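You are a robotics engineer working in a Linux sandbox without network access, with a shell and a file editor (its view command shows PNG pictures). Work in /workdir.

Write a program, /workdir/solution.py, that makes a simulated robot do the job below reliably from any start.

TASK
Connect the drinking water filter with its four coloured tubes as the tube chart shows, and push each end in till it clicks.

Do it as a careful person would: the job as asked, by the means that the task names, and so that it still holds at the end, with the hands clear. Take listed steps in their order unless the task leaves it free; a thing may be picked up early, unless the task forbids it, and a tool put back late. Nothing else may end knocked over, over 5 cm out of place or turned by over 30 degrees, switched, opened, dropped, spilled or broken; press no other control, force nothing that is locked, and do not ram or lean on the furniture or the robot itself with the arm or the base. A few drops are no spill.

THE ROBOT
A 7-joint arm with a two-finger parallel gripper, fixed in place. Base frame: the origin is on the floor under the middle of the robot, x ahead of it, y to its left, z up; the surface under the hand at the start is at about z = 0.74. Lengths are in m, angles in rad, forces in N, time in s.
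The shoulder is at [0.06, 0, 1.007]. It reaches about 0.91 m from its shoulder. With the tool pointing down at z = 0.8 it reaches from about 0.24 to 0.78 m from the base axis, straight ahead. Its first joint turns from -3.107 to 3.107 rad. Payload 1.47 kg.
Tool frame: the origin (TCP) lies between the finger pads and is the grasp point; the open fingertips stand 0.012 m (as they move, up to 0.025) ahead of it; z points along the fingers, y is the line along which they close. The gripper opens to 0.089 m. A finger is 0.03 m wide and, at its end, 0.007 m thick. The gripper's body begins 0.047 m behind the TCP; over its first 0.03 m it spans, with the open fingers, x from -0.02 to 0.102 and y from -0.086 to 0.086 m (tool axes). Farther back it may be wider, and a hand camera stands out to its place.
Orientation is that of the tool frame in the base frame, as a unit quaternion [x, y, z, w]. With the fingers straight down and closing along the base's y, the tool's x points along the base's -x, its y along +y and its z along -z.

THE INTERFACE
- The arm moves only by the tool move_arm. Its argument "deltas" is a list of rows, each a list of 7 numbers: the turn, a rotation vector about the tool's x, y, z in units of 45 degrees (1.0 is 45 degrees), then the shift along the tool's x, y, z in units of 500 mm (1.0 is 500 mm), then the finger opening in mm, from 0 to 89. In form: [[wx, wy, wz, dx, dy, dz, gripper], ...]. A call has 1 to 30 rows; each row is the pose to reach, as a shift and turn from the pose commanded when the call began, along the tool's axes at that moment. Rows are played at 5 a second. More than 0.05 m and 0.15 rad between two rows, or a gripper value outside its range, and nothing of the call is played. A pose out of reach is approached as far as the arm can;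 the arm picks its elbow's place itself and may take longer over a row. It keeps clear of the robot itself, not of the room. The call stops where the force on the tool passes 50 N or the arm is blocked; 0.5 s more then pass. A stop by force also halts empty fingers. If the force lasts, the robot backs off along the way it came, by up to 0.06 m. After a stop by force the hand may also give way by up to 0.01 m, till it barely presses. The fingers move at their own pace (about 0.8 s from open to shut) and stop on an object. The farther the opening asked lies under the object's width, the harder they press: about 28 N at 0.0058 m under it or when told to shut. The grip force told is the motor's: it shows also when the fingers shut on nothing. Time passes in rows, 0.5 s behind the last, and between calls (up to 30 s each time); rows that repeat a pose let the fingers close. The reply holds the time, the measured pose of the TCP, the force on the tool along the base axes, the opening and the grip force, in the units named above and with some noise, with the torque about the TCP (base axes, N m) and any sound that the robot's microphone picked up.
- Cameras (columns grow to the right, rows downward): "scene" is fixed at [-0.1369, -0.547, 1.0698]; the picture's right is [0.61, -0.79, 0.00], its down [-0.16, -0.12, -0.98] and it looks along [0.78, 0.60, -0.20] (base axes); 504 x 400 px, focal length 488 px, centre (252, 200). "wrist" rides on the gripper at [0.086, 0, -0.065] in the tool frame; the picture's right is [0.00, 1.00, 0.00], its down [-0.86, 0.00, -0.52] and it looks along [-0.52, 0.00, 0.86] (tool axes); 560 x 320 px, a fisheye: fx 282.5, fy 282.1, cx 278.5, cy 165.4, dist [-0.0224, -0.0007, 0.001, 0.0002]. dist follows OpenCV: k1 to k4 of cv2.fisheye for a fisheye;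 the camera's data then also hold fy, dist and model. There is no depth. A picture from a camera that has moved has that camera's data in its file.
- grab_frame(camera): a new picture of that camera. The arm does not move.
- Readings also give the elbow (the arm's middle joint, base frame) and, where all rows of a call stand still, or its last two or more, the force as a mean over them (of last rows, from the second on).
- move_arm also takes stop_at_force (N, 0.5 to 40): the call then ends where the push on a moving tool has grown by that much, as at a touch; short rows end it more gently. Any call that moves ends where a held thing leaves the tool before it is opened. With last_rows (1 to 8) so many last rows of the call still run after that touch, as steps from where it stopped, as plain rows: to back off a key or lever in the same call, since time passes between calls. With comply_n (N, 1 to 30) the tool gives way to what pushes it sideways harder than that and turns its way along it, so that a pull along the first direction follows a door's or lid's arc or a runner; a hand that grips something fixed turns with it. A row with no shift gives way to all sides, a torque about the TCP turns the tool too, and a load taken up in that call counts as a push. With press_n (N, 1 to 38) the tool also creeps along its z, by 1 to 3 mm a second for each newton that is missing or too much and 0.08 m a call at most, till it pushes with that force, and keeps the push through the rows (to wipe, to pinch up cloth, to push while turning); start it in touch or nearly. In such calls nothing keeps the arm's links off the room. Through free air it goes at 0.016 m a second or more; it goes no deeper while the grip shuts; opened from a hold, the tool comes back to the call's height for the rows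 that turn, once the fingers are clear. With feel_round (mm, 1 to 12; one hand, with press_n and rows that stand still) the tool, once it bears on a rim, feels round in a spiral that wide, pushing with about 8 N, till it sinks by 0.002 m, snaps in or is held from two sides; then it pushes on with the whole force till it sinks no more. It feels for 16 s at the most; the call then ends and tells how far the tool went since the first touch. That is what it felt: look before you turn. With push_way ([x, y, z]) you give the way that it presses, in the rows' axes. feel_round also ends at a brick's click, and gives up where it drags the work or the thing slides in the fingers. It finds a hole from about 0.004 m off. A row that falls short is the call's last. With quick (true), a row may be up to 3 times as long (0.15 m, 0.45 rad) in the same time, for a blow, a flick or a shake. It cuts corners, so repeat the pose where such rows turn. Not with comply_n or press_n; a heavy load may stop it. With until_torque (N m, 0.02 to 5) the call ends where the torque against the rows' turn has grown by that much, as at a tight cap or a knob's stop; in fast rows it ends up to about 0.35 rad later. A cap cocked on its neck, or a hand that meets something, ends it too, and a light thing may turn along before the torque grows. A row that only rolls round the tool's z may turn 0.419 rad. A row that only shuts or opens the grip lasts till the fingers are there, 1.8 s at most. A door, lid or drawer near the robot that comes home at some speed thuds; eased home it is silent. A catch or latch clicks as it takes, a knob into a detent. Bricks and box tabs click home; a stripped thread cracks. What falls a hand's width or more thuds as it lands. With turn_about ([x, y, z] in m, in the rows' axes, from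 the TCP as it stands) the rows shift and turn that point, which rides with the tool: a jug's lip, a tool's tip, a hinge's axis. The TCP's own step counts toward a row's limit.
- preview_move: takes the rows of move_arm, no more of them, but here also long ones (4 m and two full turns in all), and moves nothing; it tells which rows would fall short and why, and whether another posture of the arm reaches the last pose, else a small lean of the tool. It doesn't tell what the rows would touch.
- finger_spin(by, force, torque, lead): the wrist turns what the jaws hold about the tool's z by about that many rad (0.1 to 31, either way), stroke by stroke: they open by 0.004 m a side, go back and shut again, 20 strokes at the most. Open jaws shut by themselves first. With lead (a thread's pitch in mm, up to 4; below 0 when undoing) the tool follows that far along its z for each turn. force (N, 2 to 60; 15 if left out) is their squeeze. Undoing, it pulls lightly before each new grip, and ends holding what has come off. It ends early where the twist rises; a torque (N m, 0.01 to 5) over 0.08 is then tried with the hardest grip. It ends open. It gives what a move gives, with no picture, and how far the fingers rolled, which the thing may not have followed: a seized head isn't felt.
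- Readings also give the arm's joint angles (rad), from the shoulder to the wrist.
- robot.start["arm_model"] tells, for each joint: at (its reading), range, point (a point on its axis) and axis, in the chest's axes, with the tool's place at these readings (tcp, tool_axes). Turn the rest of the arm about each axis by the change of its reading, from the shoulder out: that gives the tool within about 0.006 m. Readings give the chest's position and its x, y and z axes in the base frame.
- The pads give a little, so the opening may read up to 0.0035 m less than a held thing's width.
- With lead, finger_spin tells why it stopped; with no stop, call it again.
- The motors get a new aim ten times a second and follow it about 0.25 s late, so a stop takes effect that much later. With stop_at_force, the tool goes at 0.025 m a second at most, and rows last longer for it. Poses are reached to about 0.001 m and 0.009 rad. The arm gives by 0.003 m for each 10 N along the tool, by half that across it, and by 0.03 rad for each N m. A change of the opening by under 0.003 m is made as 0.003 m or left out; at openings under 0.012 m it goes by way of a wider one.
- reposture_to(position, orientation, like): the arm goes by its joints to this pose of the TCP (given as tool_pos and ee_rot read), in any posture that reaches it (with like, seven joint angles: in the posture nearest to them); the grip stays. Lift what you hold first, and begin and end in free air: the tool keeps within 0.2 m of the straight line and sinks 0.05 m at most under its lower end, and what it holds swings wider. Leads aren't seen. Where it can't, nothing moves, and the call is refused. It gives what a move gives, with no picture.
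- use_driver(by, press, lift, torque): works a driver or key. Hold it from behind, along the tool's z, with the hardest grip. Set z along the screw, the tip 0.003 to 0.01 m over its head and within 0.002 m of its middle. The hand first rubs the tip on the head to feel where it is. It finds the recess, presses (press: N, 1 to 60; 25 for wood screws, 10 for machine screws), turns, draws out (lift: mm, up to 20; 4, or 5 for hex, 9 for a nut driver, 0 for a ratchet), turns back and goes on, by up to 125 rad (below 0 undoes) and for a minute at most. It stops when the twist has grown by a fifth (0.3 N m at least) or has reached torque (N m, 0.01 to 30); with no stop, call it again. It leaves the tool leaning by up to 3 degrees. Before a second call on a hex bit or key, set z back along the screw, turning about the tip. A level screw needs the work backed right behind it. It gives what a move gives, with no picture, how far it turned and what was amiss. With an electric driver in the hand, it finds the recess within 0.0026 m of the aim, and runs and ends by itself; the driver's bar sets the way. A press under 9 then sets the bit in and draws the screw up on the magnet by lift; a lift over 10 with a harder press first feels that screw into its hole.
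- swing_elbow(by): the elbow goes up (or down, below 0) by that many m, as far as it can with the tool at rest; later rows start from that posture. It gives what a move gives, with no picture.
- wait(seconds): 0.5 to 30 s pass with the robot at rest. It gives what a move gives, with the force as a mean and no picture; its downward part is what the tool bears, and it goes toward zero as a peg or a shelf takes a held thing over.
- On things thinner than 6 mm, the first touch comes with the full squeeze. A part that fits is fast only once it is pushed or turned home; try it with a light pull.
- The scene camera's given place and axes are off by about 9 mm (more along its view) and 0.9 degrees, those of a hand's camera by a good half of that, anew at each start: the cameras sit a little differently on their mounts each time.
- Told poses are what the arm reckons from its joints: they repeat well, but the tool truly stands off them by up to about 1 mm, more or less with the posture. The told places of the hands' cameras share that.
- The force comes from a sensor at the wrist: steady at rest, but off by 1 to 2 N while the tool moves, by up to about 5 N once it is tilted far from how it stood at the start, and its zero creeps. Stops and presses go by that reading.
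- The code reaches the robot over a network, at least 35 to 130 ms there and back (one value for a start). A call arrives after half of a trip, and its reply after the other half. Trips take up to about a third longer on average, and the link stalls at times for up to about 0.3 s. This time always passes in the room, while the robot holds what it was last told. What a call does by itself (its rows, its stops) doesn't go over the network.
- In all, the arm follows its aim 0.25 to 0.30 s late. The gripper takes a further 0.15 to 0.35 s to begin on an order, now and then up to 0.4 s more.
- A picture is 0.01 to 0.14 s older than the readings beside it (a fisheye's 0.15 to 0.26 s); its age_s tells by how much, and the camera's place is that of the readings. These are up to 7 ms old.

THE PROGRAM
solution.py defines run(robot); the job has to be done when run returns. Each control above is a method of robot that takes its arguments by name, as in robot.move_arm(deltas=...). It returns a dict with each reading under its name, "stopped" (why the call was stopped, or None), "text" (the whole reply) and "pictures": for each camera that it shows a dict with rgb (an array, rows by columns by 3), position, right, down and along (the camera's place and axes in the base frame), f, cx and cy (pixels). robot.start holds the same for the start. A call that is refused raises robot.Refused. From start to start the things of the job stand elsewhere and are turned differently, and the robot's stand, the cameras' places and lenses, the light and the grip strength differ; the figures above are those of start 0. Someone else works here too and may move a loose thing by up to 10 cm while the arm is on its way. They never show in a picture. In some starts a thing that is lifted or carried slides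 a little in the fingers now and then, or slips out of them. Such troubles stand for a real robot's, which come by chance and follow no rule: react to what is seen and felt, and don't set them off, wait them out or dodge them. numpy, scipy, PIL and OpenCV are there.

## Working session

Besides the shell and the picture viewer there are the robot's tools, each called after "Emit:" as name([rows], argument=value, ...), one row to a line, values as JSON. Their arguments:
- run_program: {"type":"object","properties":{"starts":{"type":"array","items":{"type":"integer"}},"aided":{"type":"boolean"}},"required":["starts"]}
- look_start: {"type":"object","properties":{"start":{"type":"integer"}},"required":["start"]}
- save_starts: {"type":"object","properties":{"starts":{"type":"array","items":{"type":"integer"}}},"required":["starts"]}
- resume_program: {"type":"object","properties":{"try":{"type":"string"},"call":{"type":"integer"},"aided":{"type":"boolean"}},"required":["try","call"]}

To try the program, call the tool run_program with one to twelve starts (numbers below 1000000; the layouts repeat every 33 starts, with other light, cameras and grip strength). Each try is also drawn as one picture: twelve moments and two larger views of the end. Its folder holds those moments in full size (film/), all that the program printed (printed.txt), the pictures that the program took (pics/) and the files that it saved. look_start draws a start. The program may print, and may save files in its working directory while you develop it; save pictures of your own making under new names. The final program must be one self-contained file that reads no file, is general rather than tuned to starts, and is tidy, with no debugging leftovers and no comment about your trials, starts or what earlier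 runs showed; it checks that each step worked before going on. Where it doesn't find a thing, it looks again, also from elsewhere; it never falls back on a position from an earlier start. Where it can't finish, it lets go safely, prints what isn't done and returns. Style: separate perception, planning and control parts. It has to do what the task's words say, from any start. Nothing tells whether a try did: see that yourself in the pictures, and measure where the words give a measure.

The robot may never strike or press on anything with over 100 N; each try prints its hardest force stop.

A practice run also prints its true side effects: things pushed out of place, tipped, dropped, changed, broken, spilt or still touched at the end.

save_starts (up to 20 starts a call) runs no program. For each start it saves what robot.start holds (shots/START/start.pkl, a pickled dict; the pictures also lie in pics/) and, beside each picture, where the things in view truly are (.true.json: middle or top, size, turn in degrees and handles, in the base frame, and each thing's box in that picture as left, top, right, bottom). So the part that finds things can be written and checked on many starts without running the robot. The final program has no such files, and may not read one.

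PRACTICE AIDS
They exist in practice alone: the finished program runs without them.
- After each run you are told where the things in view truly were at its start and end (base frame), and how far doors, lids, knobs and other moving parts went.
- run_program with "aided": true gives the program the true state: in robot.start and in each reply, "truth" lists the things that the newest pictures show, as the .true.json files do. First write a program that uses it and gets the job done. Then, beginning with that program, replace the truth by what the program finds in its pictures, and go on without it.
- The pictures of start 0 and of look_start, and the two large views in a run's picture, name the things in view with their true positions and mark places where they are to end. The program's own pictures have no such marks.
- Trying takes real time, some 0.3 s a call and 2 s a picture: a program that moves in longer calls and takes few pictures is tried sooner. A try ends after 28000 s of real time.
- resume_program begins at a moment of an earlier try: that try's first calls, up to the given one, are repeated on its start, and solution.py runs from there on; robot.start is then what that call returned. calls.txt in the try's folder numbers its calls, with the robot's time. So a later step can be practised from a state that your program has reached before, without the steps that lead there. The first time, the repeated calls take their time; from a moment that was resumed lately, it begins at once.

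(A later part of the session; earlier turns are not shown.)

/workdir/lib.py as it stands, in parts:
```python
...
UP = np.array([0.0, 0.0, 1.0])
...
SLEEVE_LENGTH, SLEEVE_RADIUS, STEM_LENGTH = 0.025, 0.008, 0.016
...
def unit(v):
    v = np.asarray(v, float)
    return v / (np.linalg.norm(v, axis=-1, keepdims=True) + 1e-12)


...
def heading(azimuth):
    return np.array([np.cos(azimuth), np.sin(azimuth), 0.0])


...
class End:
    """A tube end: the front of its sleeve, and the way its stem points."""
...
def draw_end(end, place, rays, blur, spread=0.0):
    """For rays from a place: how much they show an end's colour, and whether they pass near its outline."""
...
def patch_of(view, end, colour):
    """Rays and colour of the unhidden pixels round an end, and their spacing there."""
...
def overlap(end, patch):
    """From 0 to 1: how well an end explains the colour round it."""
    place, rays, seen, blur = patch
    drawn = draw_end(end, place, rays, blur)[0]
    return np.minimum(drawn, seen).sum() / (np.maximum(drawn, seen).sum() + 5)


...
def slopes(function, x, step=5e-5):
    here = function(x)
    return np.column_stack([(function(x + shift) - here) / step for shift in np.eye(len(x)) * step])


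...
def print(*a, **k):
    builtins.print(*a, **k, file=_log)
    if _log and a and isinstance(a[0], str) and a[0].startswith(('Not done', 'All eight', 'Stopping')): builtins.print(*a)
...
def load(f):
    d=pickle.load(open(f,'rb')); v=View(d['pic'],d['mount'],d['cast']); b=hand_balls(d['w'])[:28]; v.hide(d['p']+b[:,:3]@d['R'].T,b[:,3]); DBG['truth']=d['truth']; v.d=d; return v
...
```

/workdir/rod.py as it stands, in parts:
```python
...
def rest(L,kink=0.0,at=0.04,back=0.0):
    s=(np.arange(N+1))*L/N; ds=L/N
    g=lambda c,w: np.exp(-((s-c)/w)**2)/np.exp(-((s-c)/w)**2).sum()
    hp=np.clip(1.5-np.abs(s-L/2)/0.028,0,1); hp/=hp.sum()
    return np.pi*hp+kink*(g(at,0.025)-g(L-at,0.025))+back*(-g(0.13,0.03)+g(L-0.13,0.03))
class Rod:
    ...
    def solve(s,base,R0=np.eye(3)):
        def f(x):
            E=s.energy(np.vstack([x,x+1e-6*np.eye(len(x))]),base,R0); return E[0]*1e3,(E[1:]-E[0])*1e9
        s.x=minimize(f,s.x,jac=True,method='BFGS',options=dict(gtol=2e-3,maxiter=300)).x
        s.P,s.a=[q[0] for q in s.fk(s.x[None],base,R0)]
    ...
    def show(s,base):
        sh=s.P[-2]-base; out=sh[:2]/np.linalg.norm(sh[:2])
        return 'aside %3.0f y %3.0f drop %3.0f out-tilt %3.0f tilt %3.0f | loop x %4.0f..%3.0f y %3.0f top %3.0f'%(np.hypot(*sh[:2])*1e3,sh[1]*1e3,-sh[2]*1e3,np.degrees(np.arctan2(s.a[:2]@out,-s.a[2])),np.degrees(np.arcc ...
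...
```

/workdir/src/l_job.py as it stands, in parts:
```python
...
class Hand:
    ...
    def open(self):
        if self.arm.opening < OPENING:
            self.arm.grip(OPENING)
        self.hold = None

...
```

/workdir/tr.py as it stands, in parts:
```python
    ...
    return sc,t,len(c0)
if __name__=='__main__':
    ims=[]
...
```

```bash
cd /workdir && cat > t25.py <<'E'
from rod import *
ims=[]
for kink in (1.6,-1.6,0.8,-0.8):
    row=[]
    for zb,anch in ((0.5,None),(0.0763,0.17),(0.0763,0.12),(0.0763,0.08),(0.0643,0.06),(0.0643,0.04),(0.0643,None)):
        if zb==0.5: r=Rod(0.39,rest(0.39,kink),0.003,0.27)
        base=np.array([0,0,zb])
        if zb==0.5: r.solve(base); d=r.P[-1]-base; u=d[:2]/np.linalg.norm(d[:2]); z=base[2]-r.P[-1][2]
        else:
            r.anchor=None if anch is None else u*anch
            if anch==0.17:
                for f in np.linspace(0.1,1,6): r.anchor=u*(np.linalg.norm(d[:2])*(1-f)+f*anch); r.solve(np.array([0,0,z*(1-f)+f*zb]))
            r.solve(base)
        print(kink,zb,anch,r.show(base))
        im=np.full((200,200,3),255,np.uint8); P=np.vstack([base,r.P])-base; U=np.r_[u,0]
        cv2.polylines(im,[np.c_[70+P@U*600,100-P[:,2]*600].astype(np.int32)],False,(0,0,200),1); cv2.polylines(im,[np.c_[70+P@U*600,30-P@np.cross([0,0,1],U)*600].astype(np.int32)],False,(200,0,0),1)
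        cv2.line(im,(0,100+int(zb*600)),(200,100+int(zb*600)),(0,0,0)); row.append(im)
    ims.append(np.hstack(row))
cv2.imwrite('viz/a.png',np.vstack(ims))
E
timeout 560 python t25.py | cut -c1-110
```

```text
1.6 0.5 None aside  55 y  -0 drop 195 out-tilt  33 tilt  33 | loop x    0..137 y   0 top  64
1.6 0.0763 0.17 aside 154 y  -0 drop  70 out-tilt  84 tilt  84 | loop x    0..170 y   0 top  88
1.6 0.0763 0.12 aside 126 y  -0 drop -76 out-tilt -161 tilt 161 | loop x    0..141 y   0 top  92
1.6 0.0763 0.08 aside  90 y  -0 drop -102 out-tilt -141 tilt 141 | loop x    0..126 y   0 top 115
1.6 0.0643 0.06 aside  72 y  -0 drop -114 out-tilt -129 tilt 129 | loop x    0..120 y   0 top 124
1.6 0.0643 0.04 aside  53 y  -0 drop -114 out-tilt -119 tilt 119 | loop x    0..109 y   0 top 122
1.6 0.0643 None aside  60 y -42 drop  53 out-tilt  50 tilt  52 | loop x  -48..134 y  53 top  66
-1.6 0.5 None aside  53 y -10 drop 131 out-tilt  11 tilt  37 | loop x -141..  0 y  46 top  63
-1.6 0.0763 0.17 aside 153 y  -4 drop  70 out-tilt  80 tilt  80 | loop x -169..  0 y   5 top  70
-1.6 0.0763 0.12 aside 106 y  -3 drop  68 out-tilt  63 tilt  63 | loop x -156..  0 y   3 top  69
-1.6 0.0763 0.08 aside  69 y  -2 drop  64 out-tilt  43 tilt  43 | loop x -156..  0 y   2 top  68
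-1.6 0.0643 0.06 aside  51 y  -1 drop  50 out-tilt  33 tilt  33 | loop x -156..  0 y   3 top  69
-1.6 0.0643 0.04 aside  34 y   0 drop  48 out-tilt  21 tilt  22 | loop x -155..  0 y   6 top  67
-1.6 0.0643 None aside  22 y -14 drop  53 out-tilt  40 tilt  53 | loop x -150..  0 y  40 top  66
0.8 0.5 None aside  71 y  -0 drop 186 out-tilt   9 tilt   9 | loop x    0..159 y   0 top  65
0.8 0.0763 0.17 aside 158 y  -0 drop  65 out-tilt  50 tilt  50 | loop x    0..170 y   0 top 137
0.8 0.0763 0.12 aside 111 y  -0 drop  62 out-tilt  34 tilt  34 | loop x    0..145 y   0 top 143
0.8 0.0763 0.08 aside  75 y  -0 drop  61 out-tilt  19 tilt  19 | loop x    0..145 y   0 top 140
0.8 0.0643 0.06 aside  56 y  -0 drop  48 out-tilt  13 tilt  13 | loop x    0..140 y   0 top 147
0.8 0.0643 0.04 aside  39 y  -0 drop  48 out-tilt   4 tilt   4 | loop x    0..144 y   0 top 139
0.8 0.0643 None aside  35 y   0 drop  51 out-tilt  43 tilt  43 | loop x  -46..159 y   0 top  76
-0.8 0.5 None aside  69 y -21 drop 119 out-tilt   1 tilt  16 | loop x -161..  0 y  38 top  65
-0.8 0.0763 0.17 aside 157 y -38 drop  65 out-tilt  51 tilt  51 | loop x -164..  0 y  40 top 112
-0.8 0.0763 0.12 aside 111 y -26 drop  62 out-tilt  35 tilt  35 | loop x -150..  0 y  29 top 118
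-0.8 0.0763 0.08 aside  75 y -17 drop  60 out-tilt  20 tilt  20 | loop x -153..  0 y  19 top 115
-0.8 0.0643 0.06 aside  56 y -12 drop  48 out-tilt  14 tilt  15 | loop x -151..  0 y  14 top 123
-0.8 0.0643 0.04 aside  39 y  -8 drop  47 out-tilt   4 tilt   6 | loop x -155..  0 y  10 top 115
-0.8 0.0643 None aside  37 y  -0 drop  47 out-tilt   3 tilt   3 | loop x -155..  0 y   0 top 115
```

View /workdir/viz/a.png

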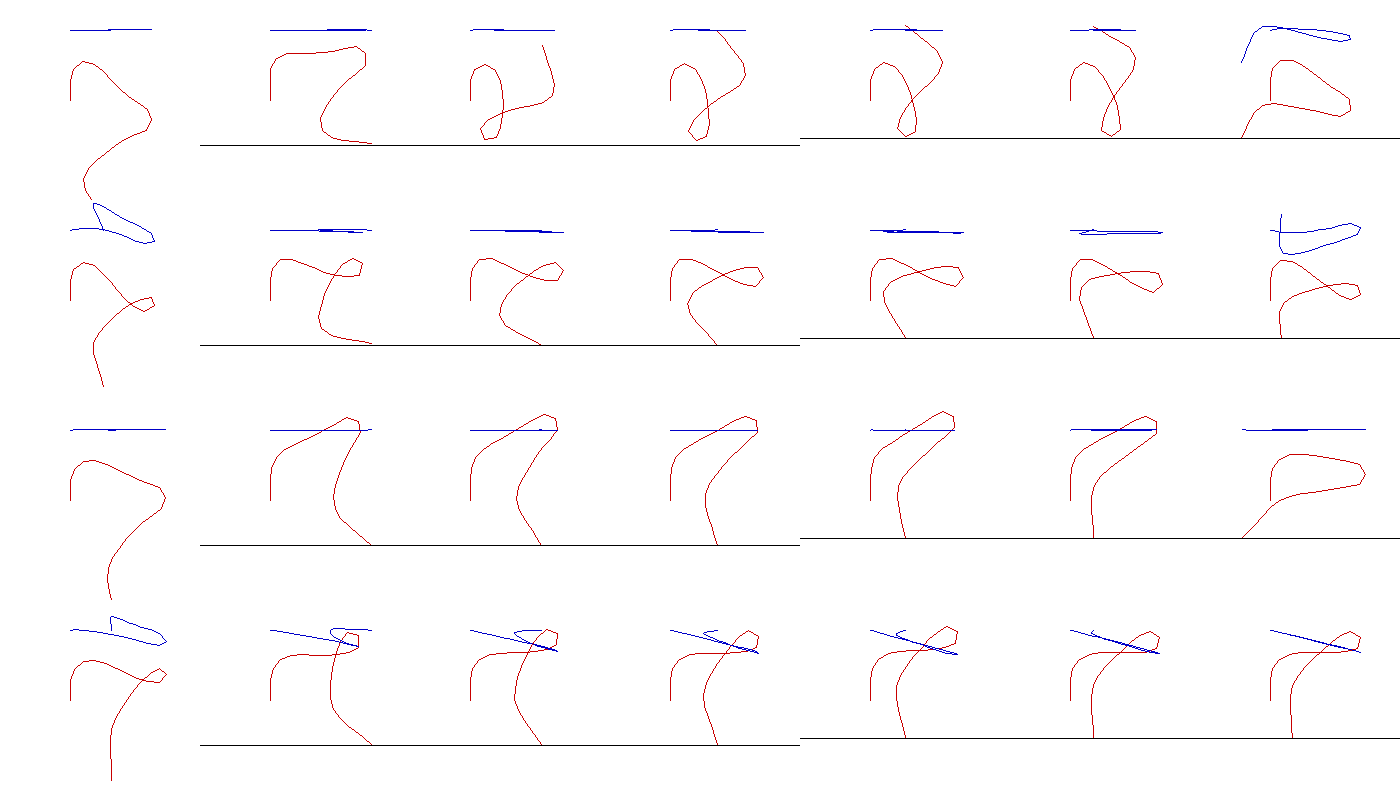

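```bash
cd /workdir && ls -t dev | head -8; f=$(grep -l "state" dev/e*.py | tail -1); echo $f; cat $f; grep -n "STATE\|PLUGGED" runs/023_start28/log.txt | head -5; grep -n "STATE\|PLUGGED" runs/023_start16/log.txt | sed -n 9,14p; awk '$2>97 && $2<101' runs/023_start28/calls.txt;  awk '$2>459 && $2<463' runs/023_start16/calls.txt; ls *.sh *.py | tr '\n' ' '
```

```text
dbg.py
e10.py
e9.py
e8.py
e7.py
e6.py
e5.py
common.py

15: STATE 1 call None
91: PLUGGED yellow CARBON IN 1 0.002
93: STATE 2 call None
120: STATE 3 call None
150: STATE 4 call None
256: STATE 7 call None
283: STATE 8 call None
408: PLUGGED green POLISH IN 1 0.0005
410: STATE 9 call None
425: STATE 10 call None
445: STATE 11 call None
46 98.2 s move_arm
47 98.3 s grab_frame
48 100.6 s move_arm
49 100.9 s grab_frame
210 460.0 s move_arm
211 460.1 s grab_frame
212 462.3 s move_arm
213 462.4 s grab_frame
bench.py build.sh cl.py clicks.py ed.py final.sh hang.py ins.py kin.py kink.py kink2.py land.py lf.py lg.py lib.py mklib.sh mock.py mom.py mont.py ov.py pk.py pn.py pp.py pu.py pu2.py reg.py rod.py rod2.py solution.py summ.py sv.py t1.py t10.py t11.py t12.py t13.py t14.py t15.py t16.py t17.py t18.py t19.py t2.py t20.py t21.py t23.py t24.py t25.py t3.py t30.py t4.py t5.py t6.py t7.py t8.py t9.py tch.py tr.py yaw.py 
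```

```bash
cd /workdir && cat dev/e10.py; echo ------; cat dev/e9.py | head -40; grep -l "pickle.load" dev/*.py *.py | head; cat reg.py | head -30
```

```text
def run(robot):
    arm = Arm(robot)
    top = np.array([0.6144, -0.1477, 0.8162])
    def show(tag):
        builtins.print(tag, np.degrees(arm.pose.angles).round(1), arm.wrench.round(2).tolist(), arm.width, arm.reply['stopped'])
    show('start')
    for k in range(10):
        arm.play([arm.aim.turned(UP * -0.05, top)] * 3, until_torque=0.25)
        show('turn')
        if abs(arm.wrench[1, 2]) > 0.25: break
    arm.go(arm.pose)
    arm.grip(OPENING)
    arm.go(arm.aim.backed(0.07))
    r = robot.grab_frame(camera='wrist')
    builtins.print([(t['name'], np.round(t['centre'], 4), t.get('yaw')) for t in r['truth'] if 'blue' in t['name'] or 'filter' in t['name']])
------

class Done(Exception): pass
def exp_insert(self, top, azimuth):
    arm = self.arm
    def touch(offset, force, start, step=0.001):
        above = self.hold.upright(top + offset + UP * start, azimuth)
        arm.play(arm.aim.towards(arm.aim.shifted(UP * (above.position[2] - arm.aim.position[2])), 0.01) + [above, above])
        t0 = arm.reply['t']
        ok = arm.go(above.shifted(-UP * (start - 0.003)), step=step, stop_at_force=force)
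        return '%s%.1f' % ('-' if ok else '', (self.end().shoulder - top)[2] * 1000)
    self.carry(arm.aim.towards(self.hold.upright(top + UP * 0.023, azimuth), 0.02))
    a, b = heading(azimuth), heading(azimuth + np.pi / 2)
    for name, way, force, offs in (('lat', b, 3, (-9, -7, -5, -4, -3, -2, -1, 0, 1, 2, 3, 4, 5, 7)), ('along', a, 3, (-7, -5, -4, -3, -2, -1, 0, 1, 2, 3, 4, 5, 7)),
                                   ('lat', b, 6, (-7, -5, -4, -3, -2, -1, 5, 4, 3, 2, 1)), ('along', a, 6, (-7, -5, -4, -3, -2, -1, 5, 4, 3, 2, 1)), ('edge', a, 6, (9, 10, 11, 12, 13, 14, 15))):
        t0 = arm.reply['t']
        builtins.print(name, force, ' '.join('%d:%s' % (o, touch(way * o / 1000, force, 0.019)) for o in offs), 'w', arm.width, 'dt %.1f' % ((arm.reply['t'] - t0) / len(offs)))
        arm.go(arm.aim.shifted(UP * 0.02))
        r = arm.robot.grab_frame(camera="wrist"); dbg_pic(arm, r, np.zeros(6), np.ones(3), 'probe'); dbg_end(self.end(), self.colour, 'held')
    raise Done
Hand.insert = exp_insert
def run(robot):
    job = Job(robot)
    job.connect_all = lambda: None
    job.run()
    tube = TUBES[2] if job.scene.filter.pose[1] > 0.03 else TUBES[1]
    job.hand.colour = tube.colour
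    builtins.print(tube.colour)
    try:
        job.plug_first(tube)
    except Done:
        pass
bench.py
cl.py
kin.py
lib.py
mock.py
ov.py
pk.py
summ.py
sv.py
t1.py
from lib import *
import lib, glob, time
from multiprocessing import Pool
def pairs(pats):
    out=[]
    for r in sorted(sum((glob.glob('runs/'+p+'*') for p in pats),[])):
        fs=sorted(glob.glob(r+'/*_locate_wrist.pkl')); i=0
        while i+1<len(fs):
            a,b=(int(f.split('/')[-1][:3]) for f in fs[i:i+2])
            if b==a+1:
                out.append(fs[i:i+2]+([] if 'M' not in os.environ or i+3>=len(fs) or int(fs[i+3].split('/')[-1][:3])!=a+3 else fs[i+2:i+4])); i+=2
            else: i+=1
    return out
def one(fs):
    V=[load(f) for f in fs]; T=[v.d['truth'] or [] for v in V]
    f=[t for t in T[1]+T[0] if 'filter' in t['name']]
    if not f: return []
    sc=Scene(Filter([*f[0]['centre'][:2],0.8163,np.radians(f[0]['yaw']+90)]))
    E=[t for t in T[0]+T[1] if t['name'].endswith('tube end')]
    for p in PORTS:
        if any(np.linalg.norm(sc.filter.port(p)+UP*0.008-t['centre'])<0.008 for t in E): sc.plugged.add(p)
    # the place both views look at
    d=[v.ray(np.array([278.5,165.4-40])) for v in V]; A=sum(np.eye(3)-np.outer(x,x) for x in d[:2]); tgt=np.linalg.solve(A,sum((np.eye(3)-np.outer(x,x))@v.place for x,v in zip(d[:2],V)))
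    res=[]
    for col in ('red','yellow','green','blue'):
        ends=[[np.array(t['centre']) for t in tt if t['name']==col+' tube end'] for tt in T]
        free=[t for t in T[1] if t['name']==col+' tube end' and not any(np.linalg.norm(sc.filter.port(p)+UP*0.008-t['centre'])<0.008 for p in PORTS)]
        both=[t for t in free if any(np.linalg.norm(c-t['centre'])<0.003 for c in ends[0]) and np.linalg.norm(t['centre']-tgt)<0.1 and all(v.shows(v.pixels(np.array([t['centre']])))[0] for v in V[:2])]
        if not both: continue
        V=[load(f) for f in fs]
```

```bash
cd /workdir && for s in 22 27 26 30 11 20 17 18 15 7; do echo "== $s"; python lg.py 023_start$s | grep -E "cost|rearr|swivel|The |RESIST|OOR|thud|move |limit|left" | grep -vE "cost \(\([0-3]\.[0-9]\)" | cut -c1-130; done
```

```text
== 22
  32 p8 move [((1.3), 105, ([144., -15., 0.]), ([0.7 , 0.243, 0.771])), None]
 t=163.2 [0.5153 0.0722 1.0835] [174 -1 0] q [0.5 0.6 -0.7 1. -2.8 -1.7 0.] el 1.22 OOR row 6 (row 6: joint 6 at its end (1 is at 
 199 p20 cost ((8.5), (7.3))
 199 p20 rearrange way 76 later 2.3 [-0.014 -0.002 0.005] None
 199 p20 swivel [-82.5 -97.5]
 249 p25 cost ((5.2), (4.0))
== 27
 217 p24 move [((1.3), 65, ([-177., 25., -0.]), ([0.429, -0.113, 0.771])), None]
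 361 p36 cost ((4.5), (3.9))
== 26
  32 p8 move [((1.5), 85, ([188., 5., -0.]), ([0.596, 0.307, 0.769])), None]
 562 p52 cost ((4.7), (0.8))
 630 p57 move [((2.0), 105, ([166., -15., 0.]), ([0.587, 0.497, 0.771])), None]
== 30
 192 p22 move [((1.5), 65, ([-179., 25., 0.]), ([0.39 , -0.078, 0.772])), None]
 690 p64 cost None
 690 p64 rearrange way 125 later 16.1 [-0.002 0.01 0.011] None
 690 p64 swivel [-135. -82.5]
 745 p69 cost ((21.9), (12.6))
 745 p69 rearrange way 157 later 3.4 [-0.008 0.008 0.009] None
 745 p69 swivel [-97.5 -82.5]
 801 p74 cost ((4.7), (4.6))
== 11
 208 p22 move [((0.9), 65, ([-184., 25., 0.]), ([0.496, -0.332, 0.771])), None]
 355 p34 cost ((4.4), (2.1))
 449 p41 move [None, ((0.7), 90, ([5., -0., 0.]), ([0.528, -0.265, 0.767]))]
== 20
 309 p31 cost ((6.2), (5.0))
 340 p32The green tube: it is caught on the way.
 626 p57 move [((1.4), 85, ([195., 5., -0.]), ([0.563, 0.337, 0.769])), None]
== 17
  26 p8 move [((1.0), 85, ([157., 5., 0.]), ([0.62 , 0.291, 0.768])), None]
 248 p25 move [((1.4), 85, ([-188., 5., 0.]), ([0.538, -0.246, 0.768])), None]
 406 p37 cost ((4.1), (0.2))
 481 p42 move [((1.6), 85, ([-210., 5., 0.]), ([0.481, -0.42 , 0.769])), None]
 698 p59 move [((1.0), 85, ([168., 5., 0.]), ([0.409, 0.268, 0.769])), None]
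 706 p60The blue tube: something is in the fingers' way.
 723 p63 move [None, ((0.7), 90, ([168., -0., 0.]), ([0.535, 0.274, 0.767]))]
== 18
 397 p38 move [((1.4), 105, ([-188., -15., 0.]), ([0.616, -0.404, 0.77])), None]
 616 p55 move [((1.0), 85, ([179., 5., 0.]), ([0.53 , 0.424, 0.768])), None]
== 15
  31 p8 move [((1.4), 105, ([184., -15., -0.]), ([0.505, 0.293, 0.77])), None]
 245 p25 move [((6.6), 65, ([-163., 25., -0.]), ([0.567, -0.225, 0.771])), ((1.1), 70, ([16., 20., 0.]), ([0.705, -0.237, 0.771]))
 444 p37The green tube: the end is not where it was.
 482 p43 cost ((59.0), (1.4))
 482 p43 rearrange way -171 later 2.2 [-0.016 -0.065 0.001] ((0.3), True, ([80., -35., -19.]))
== 7
```

```bash
cd /workdir && python lg.py 023_start20 309 352 | cut -c1-190 | tail -n +4; echo; python lg.py 023_start15 400 483 n | cut -c1-150; echo; python lg.py 023_start22 150 175 | cut -c1-200; python tr.py 023_start20,1,2 023_start15,1,2 023_start30,3,4
```

```text
 retraced 176
 cost ((6.2), (5.0))
 STATE 6 call None
 second CARBON OUT 6.2 5.0 lean 60 [-148. -10. -24.] round 99 to -98
 t=317.5 [0.4379 0.0909 0.8213] [-148 -9 -24] err [-0.2 0.8 -0.1] F [-0.4, -0.2, 0.1] w 0.0308 q [0.5 0.1 -0.5 2.5 0.7 0.8 2.1] el 1.30
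 pic 32 take
 END take green m0.79 [0.424 0.1077 0.752] az+90 -71 tilt 54.1 err [1.1 0.1 2.2] true yaw 153.0 tilt 55
 t=320.2 [0.4353 0.1014 0.7825] [-147 -9 -24] err [-0.4 1.4 -0.3] F [-0.1, -0.2, 0.2] w 0.0308 q [0.5 0.2 -0.4 2.5 0.8 0.8 2.] el 1.29
 t=322.0 [0.4353 0.1014 0.7825] [-147 -9 -24] err [-0.4 1.4 -0.3] F [0.1, -0.1, 0.3] w 0.0148 q [0.5 0.2 -0.4 2.5 0.8 0.8 2.] el 1.29
 t=328.2 [0.4507 0.1093 0.9084] [-147 -59 0] err [-104.7 207.6 -3.7] F [-1.6, -0.8, 0.0] w 0.0148 q [0.5 -0.4 -0.3 2.8 2.4 0.3 0.5] el 1.30 stopped in row 13: TOUCH
 t=334.5 [0.4793 0.0097 0.9102] [-99 -60 0] err [-111.1 135.4 -9.4] F [-0.7, 0.5, -0.1] w 0.0148 q [0.5 0.3 -1. 2.3 1.1 1.5 0.6] el 1.28 stopped in row 13: TOUCH
 t=337.7 [0.5061 -0.0261 0.9101] [-98 -60 0] err [-84.3 99.6 -9.5] F [-1.1, 3.1, -0.3] w 0.0148 q [0.3 0.4 -0.9 2.1 1.2 1.7 0.6] el 1.26 stopped in row 4: TOUCH
 t=339.6 [0.5075 -0.0288 0.9117] [-97 -60 0] err [-82.9 96.9 -7.9] F [-1.1, 3.1, -0.8] w 0.0148 q [0.3 0.5 -0.9 2. 1.2 1.7 0.6] el 1.26 stopped in row 3: TOUCH
The green tube: it is caught on the way.
 t=343.9 [0.4476 0.1036 0.8727] [-148 -42 -8] err [1.6 -1.9 0.7] F [-1.3, -0.6, 0.6] w 0.0148 q [0.9 -0.3 -0.7 2.8 1.5 0.2 1.3] el 1.30
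 t=348.2 [0.4383 0.0977 0.7834] [-148 -9 -23] err [2.6 -2.3 0.6] F [-0.2, -0.5, 0.1] w 0.0148 q [0.7 0.2 -0.6 2.4 0.8 0.8 2.] el 1.29
 t=350.2 [0.4383 0.0977 0.7835] [-148 -9 -23] err [2.6 -2.3 0.7] F [0.0, -0.3, 0.1] w 0.0308 q [0.7 0.2 -0.6 2.4 0.8 0.8 2.] el 1.29

 444 p37The green tube: the end is not where it was.
 465 p41 traced 3 899
 482 p43 END found4 green m0.77 [0.4923 0.2213 0.7551] e [-0.9 0.8 0.7] tilt 32
 482 p43 retraced 568
 482 p43 cost ((59.0), (1.4))
 482 p43 rearrange way -171 later 2.2 [-0.016 -0.065 0.001] ((0.3), True, ([80., -35., -19.]))

 t=150.4 [0.5946 0.0728 0.8442] [177 -38 0] err [1.4 0.8 4.1] F [0.8, -0.5, 7.3] w 0.0168 q [0.6 0.3 -0.6 2.2 -1.9 -0.1 -1.] el 1.27
 h [0.5 -0.4 4.9]
 push 4.9 [1.5 -0.1 6.8] [-0.01 -0.04 -0.05] [176.5 -38. 0.1]
 h [0.5 -0.4 4.9]
 t=151.6 [0.5942 0.0757 0.8423] [169 -38 0] err [0.7 0.9 4.3] F [-0.3, 0.0, 11.3] w 0.0168 q [1.1 0.6 -1.2 2.2 -1.7 -0.3 -0.9] el 1.24
 h [-0.3 -0.2 3.]
 push 3.0 [0.4 0.4 10.8] [-0.07 -0.04 -0.05] [168.6 -38. -0.1]
 h [-0.3 -0.2 3.]
 t=152.9 [0.5942 0.0728 0.8399] [177 -38 0] err [1.5 0.9 4.] F [2.3, -0.1, 6.5] w 0.0168 q [0.6 0.3 -0.6 2.2 -2. -0.1 -1.] el 1.27 heard: snap
 h [-0. -0.3 0.5]
 push 0.5 [3. 0.3 6.] [-0. -0.03 -0.06] [176.8 -37.7 0.2]
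 t=153.7 [0.5942 0.0727 0.84] [177 -37 0] err [0. -0.1 0.1] F [2.5, -1.3, 1.0] w 0.0168 q [0.6 0.3 -0.6 2.2 -2. -0.1 -1.] el 1.27
 t=155.8 [0.5936 0.0736 0.8398] [177 -37 0] err [-0.6 0.8 -0.1] F [-0.3, 0.1, 1.0] w 0.0304 q [0.6 0.3 -0.6 2.2 -2. -0.1 -1.] el 1.27
 t=160.2 [0.5391 0.0768 0.9112] [177 -37 0] err [-0.2 0.6 0.1] F [-0.7, -0.4, 0.8] w 0.0304 q [1.5 0.4 -1.6 2.2 -2.1 -0.4 -0.8] el 1.27
 pic 15 confirm
 plug yellow 0.87 1.0
 PLUGGED yellow CARBON IN 1 0.001
 END plug yellow m0.00 [0.6145 0.0718 0.8167] az+90 -90 tilt 0.0 err [-0.5 0.8 0.1] true yaw -98.0 tilt 0
 STATE 2 call None
 t=163.2 [0.5153 0.0722 1.0835] [174 -1 0] err [1. -0.1 -6.5] F [0.1, 0.1, 0.2] w 0.0304 q [0.5 0.6 -0.7 1. -2.8 -1.7 0.] el 1.22 OOR row 6 (row 6: joint 6 at its end (1 is at the shoulder); short by 
 reposture
 t=169.7 [0.491 0.1603 1.0897] [158 0 0] err [-0.1 -0.1 -0.3] F [0.4, -0.6, 0.0] w 0.0304 q [0.6 -0.1 -0.2 1.8 -0. 1.4 -2.4] el 1.30
 t=171.4 [0.4992 0.1636 1.1345] [158 -14 0] err [-0.1 0.1 -0.4] F [0.0, -0.1, 0.0] w 0.0304 q [0.6 -0.2 -0.1 1.8 -0.2 1.4 -2.3] el 1.31
 pic 16 trace
023_start20 1 (6, 'green') 659 401 6.2 g5.0 lean 60 [-148.  -10.  -24.]
023_start20 2 (8, 'green') 507 359 3.0 g2.6 lean 39 [-153.  -31.  -14.]
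023_start15 1 (6, 'green') 716 562 2.9 g1.6 lean 25 [-146.  -41.   -0.]
023_start15 2 (8, 'green') 899 565 59.1 g1.4 lean 39 [65. -7.  0.]
023_start30 3 (12, 'blue') 570 363 None
023_start30 4 (13, 'blue') 728 502 21.9 g12.6 lean 32 [-165.   -9.    8.]
```

View /workdir/viz/a.png

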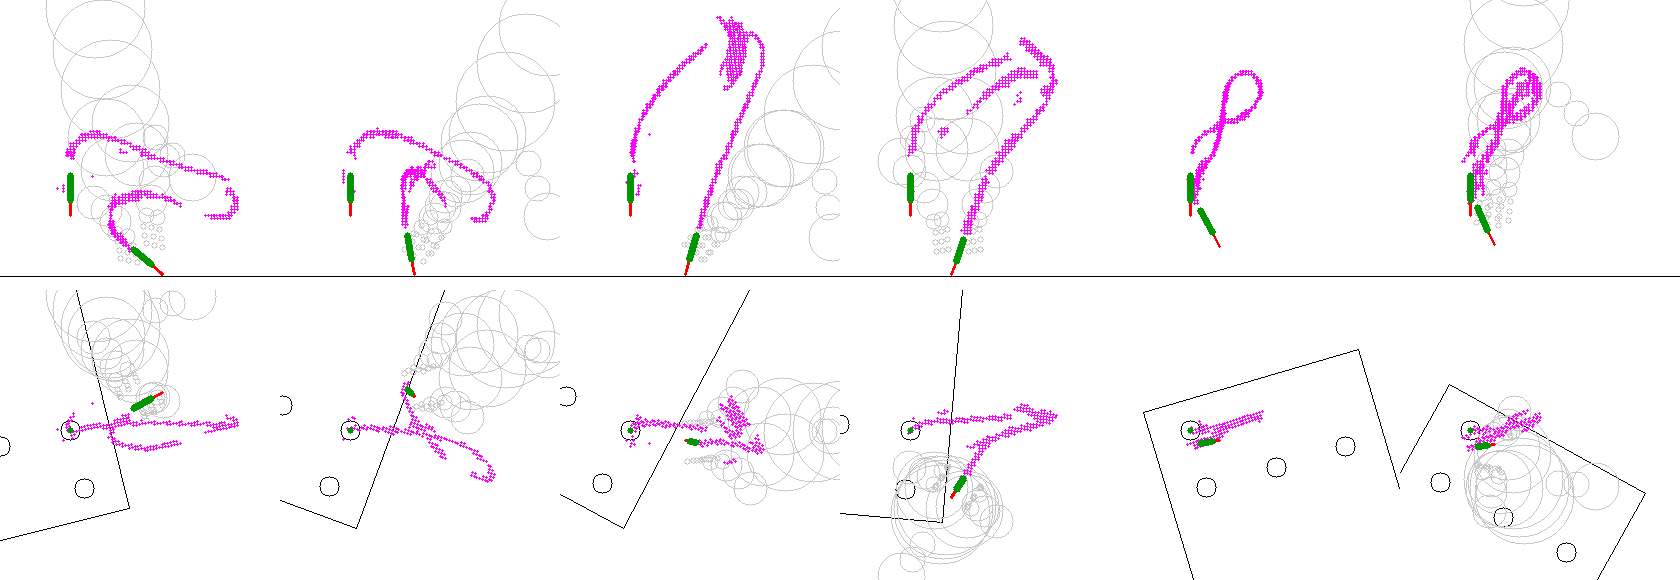

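```bash
cd /workdir && cat > t26.py <<'E'
from tr import *
from multiprocessing import Pool
def fit1(view,guess,colour,prior):
    end=guess
    for widen in (3.0,1.5,1.0):
        place,rays,seen,blur=patch_of(view,end,colour); across=np.linalg.svd(end.axis[None])[2][1:]; start=end
        def moved(x):
            axis=unit(start.axis+x[3:5]@across/0.02); return End(start.middle+x[:3]+axis*SLEEVE_LENGTH/2,axis)
        def misfit(x):
            t=moved(x); return np.concatenate([draw_end(t,place,rays,blur*widen,x[5])[0]-seen,prior(t),x/0.01,[x[5]/0.001]])
        end=moved(least_squares(misfit,np.zeros(6),jac=lambda x:slopes(misfit,x),x_scale=0.001,max_nfev=12,ftol=1e-3).x)
    end.match=overlap(end,patch_of(view,end,colour)); return end
def cases():
    out=[]
    for r in sorted(glob.glob('runs/02[03]_*')):
        L=open(r+'/log.txt').read().split('\n'); sec=False
        for i,l in enumerate(L):
            w=l.split()
            if w[:1]==['second']: sec=True
            if w[:1]==['pic']: pic=int(w[1])
            if w[:2]==['END','take']:
                if sec and float(w[3][1:])>0.7:
                    m=re.search(r'\[(.*?)\] az\+90 (\S+) tilt (\S+)',l); az,t=np.radians([float(m[2])-90,float(m[3])])
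                    out.append((r,pic,w[2],np.array(m[1].split(),float),heading(az)*np.sin(t)-UP*np.cos(t)))
                sec=False
    return out
def one(c):
    r,pic,col,sh,ax=c; v=load(glob.glob(f'{r}/{pic:03d}_*.pkl')[0]); e=End(sh,ax); rng=np.random.default_rng(pic); res=[]
    tip=lambda e:(e.shoulder+e.axis*STEM_LENGTH)[2]
    for k in range(2):
        a=unit(ax+rng.normal(0,0.25,3)); z=tip(e)+rng.normal(0,0.001); s=e.middle+rng.normal(0,0.003,3); g=End(s+a*0.0125,a)
        f=fit1(v,g,col,lambda t:[(tip(t)-z)/0.0005]); d=(f.middle-e.middle)@v.d['R']*1000
        A,B=e.axis@v.d['R'],f.axis@v.d['R']
        res.append((*d,np.degrees(np.arctan2(B[0],B[2])-np.arctan2(A[0],A[2])),np.degrees(B[1]-A[1]),f.match))
    return col,np.degrees(np.arccos(-ax[2])),res
if __name__=='__main__':
    R=Pool(2).map(one,cases())
    for grp in(('yellow','green'),('red','blue')):
        X=np.array([x for c,t,res in R if c in grp for x in res]); print(grp,len(X)); print(' mean',X.mean(0).round(1),'\n p50',np.percentile(abs(X),50,axis=0).round(1),'\n p90',np.percentile(abs(X),90,axis=0).round(1),'\n max',abs(X).max(0).round(1))
E
timeout 550 python t26.py
```

```text
('yellow', 'green') 80
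 mean [ 0.6  0.1 -0.   5.4 -1.4  0.8] 
 p50 [1.  0.1 1.2 4.4 0.5 0.9] 
 p90 [ 3.8  1.3  5.3 17.8 22.7  0.9] 
 max [10.3  2.8 13.4 37.4 40.9  0.9]
('red', 'blue') 82
 mean [ 1.5  0.1 -1.   6.9 -0.4  0.8] 
 p50 [2.8 0.1 3.2 5.4 0.4 0.8] 
 p90 [ 7.4  1.2  9.4 22.7 21.9  0.9] 
 max [13.9  2.8 18.  30.3 33.2  0.9]
```

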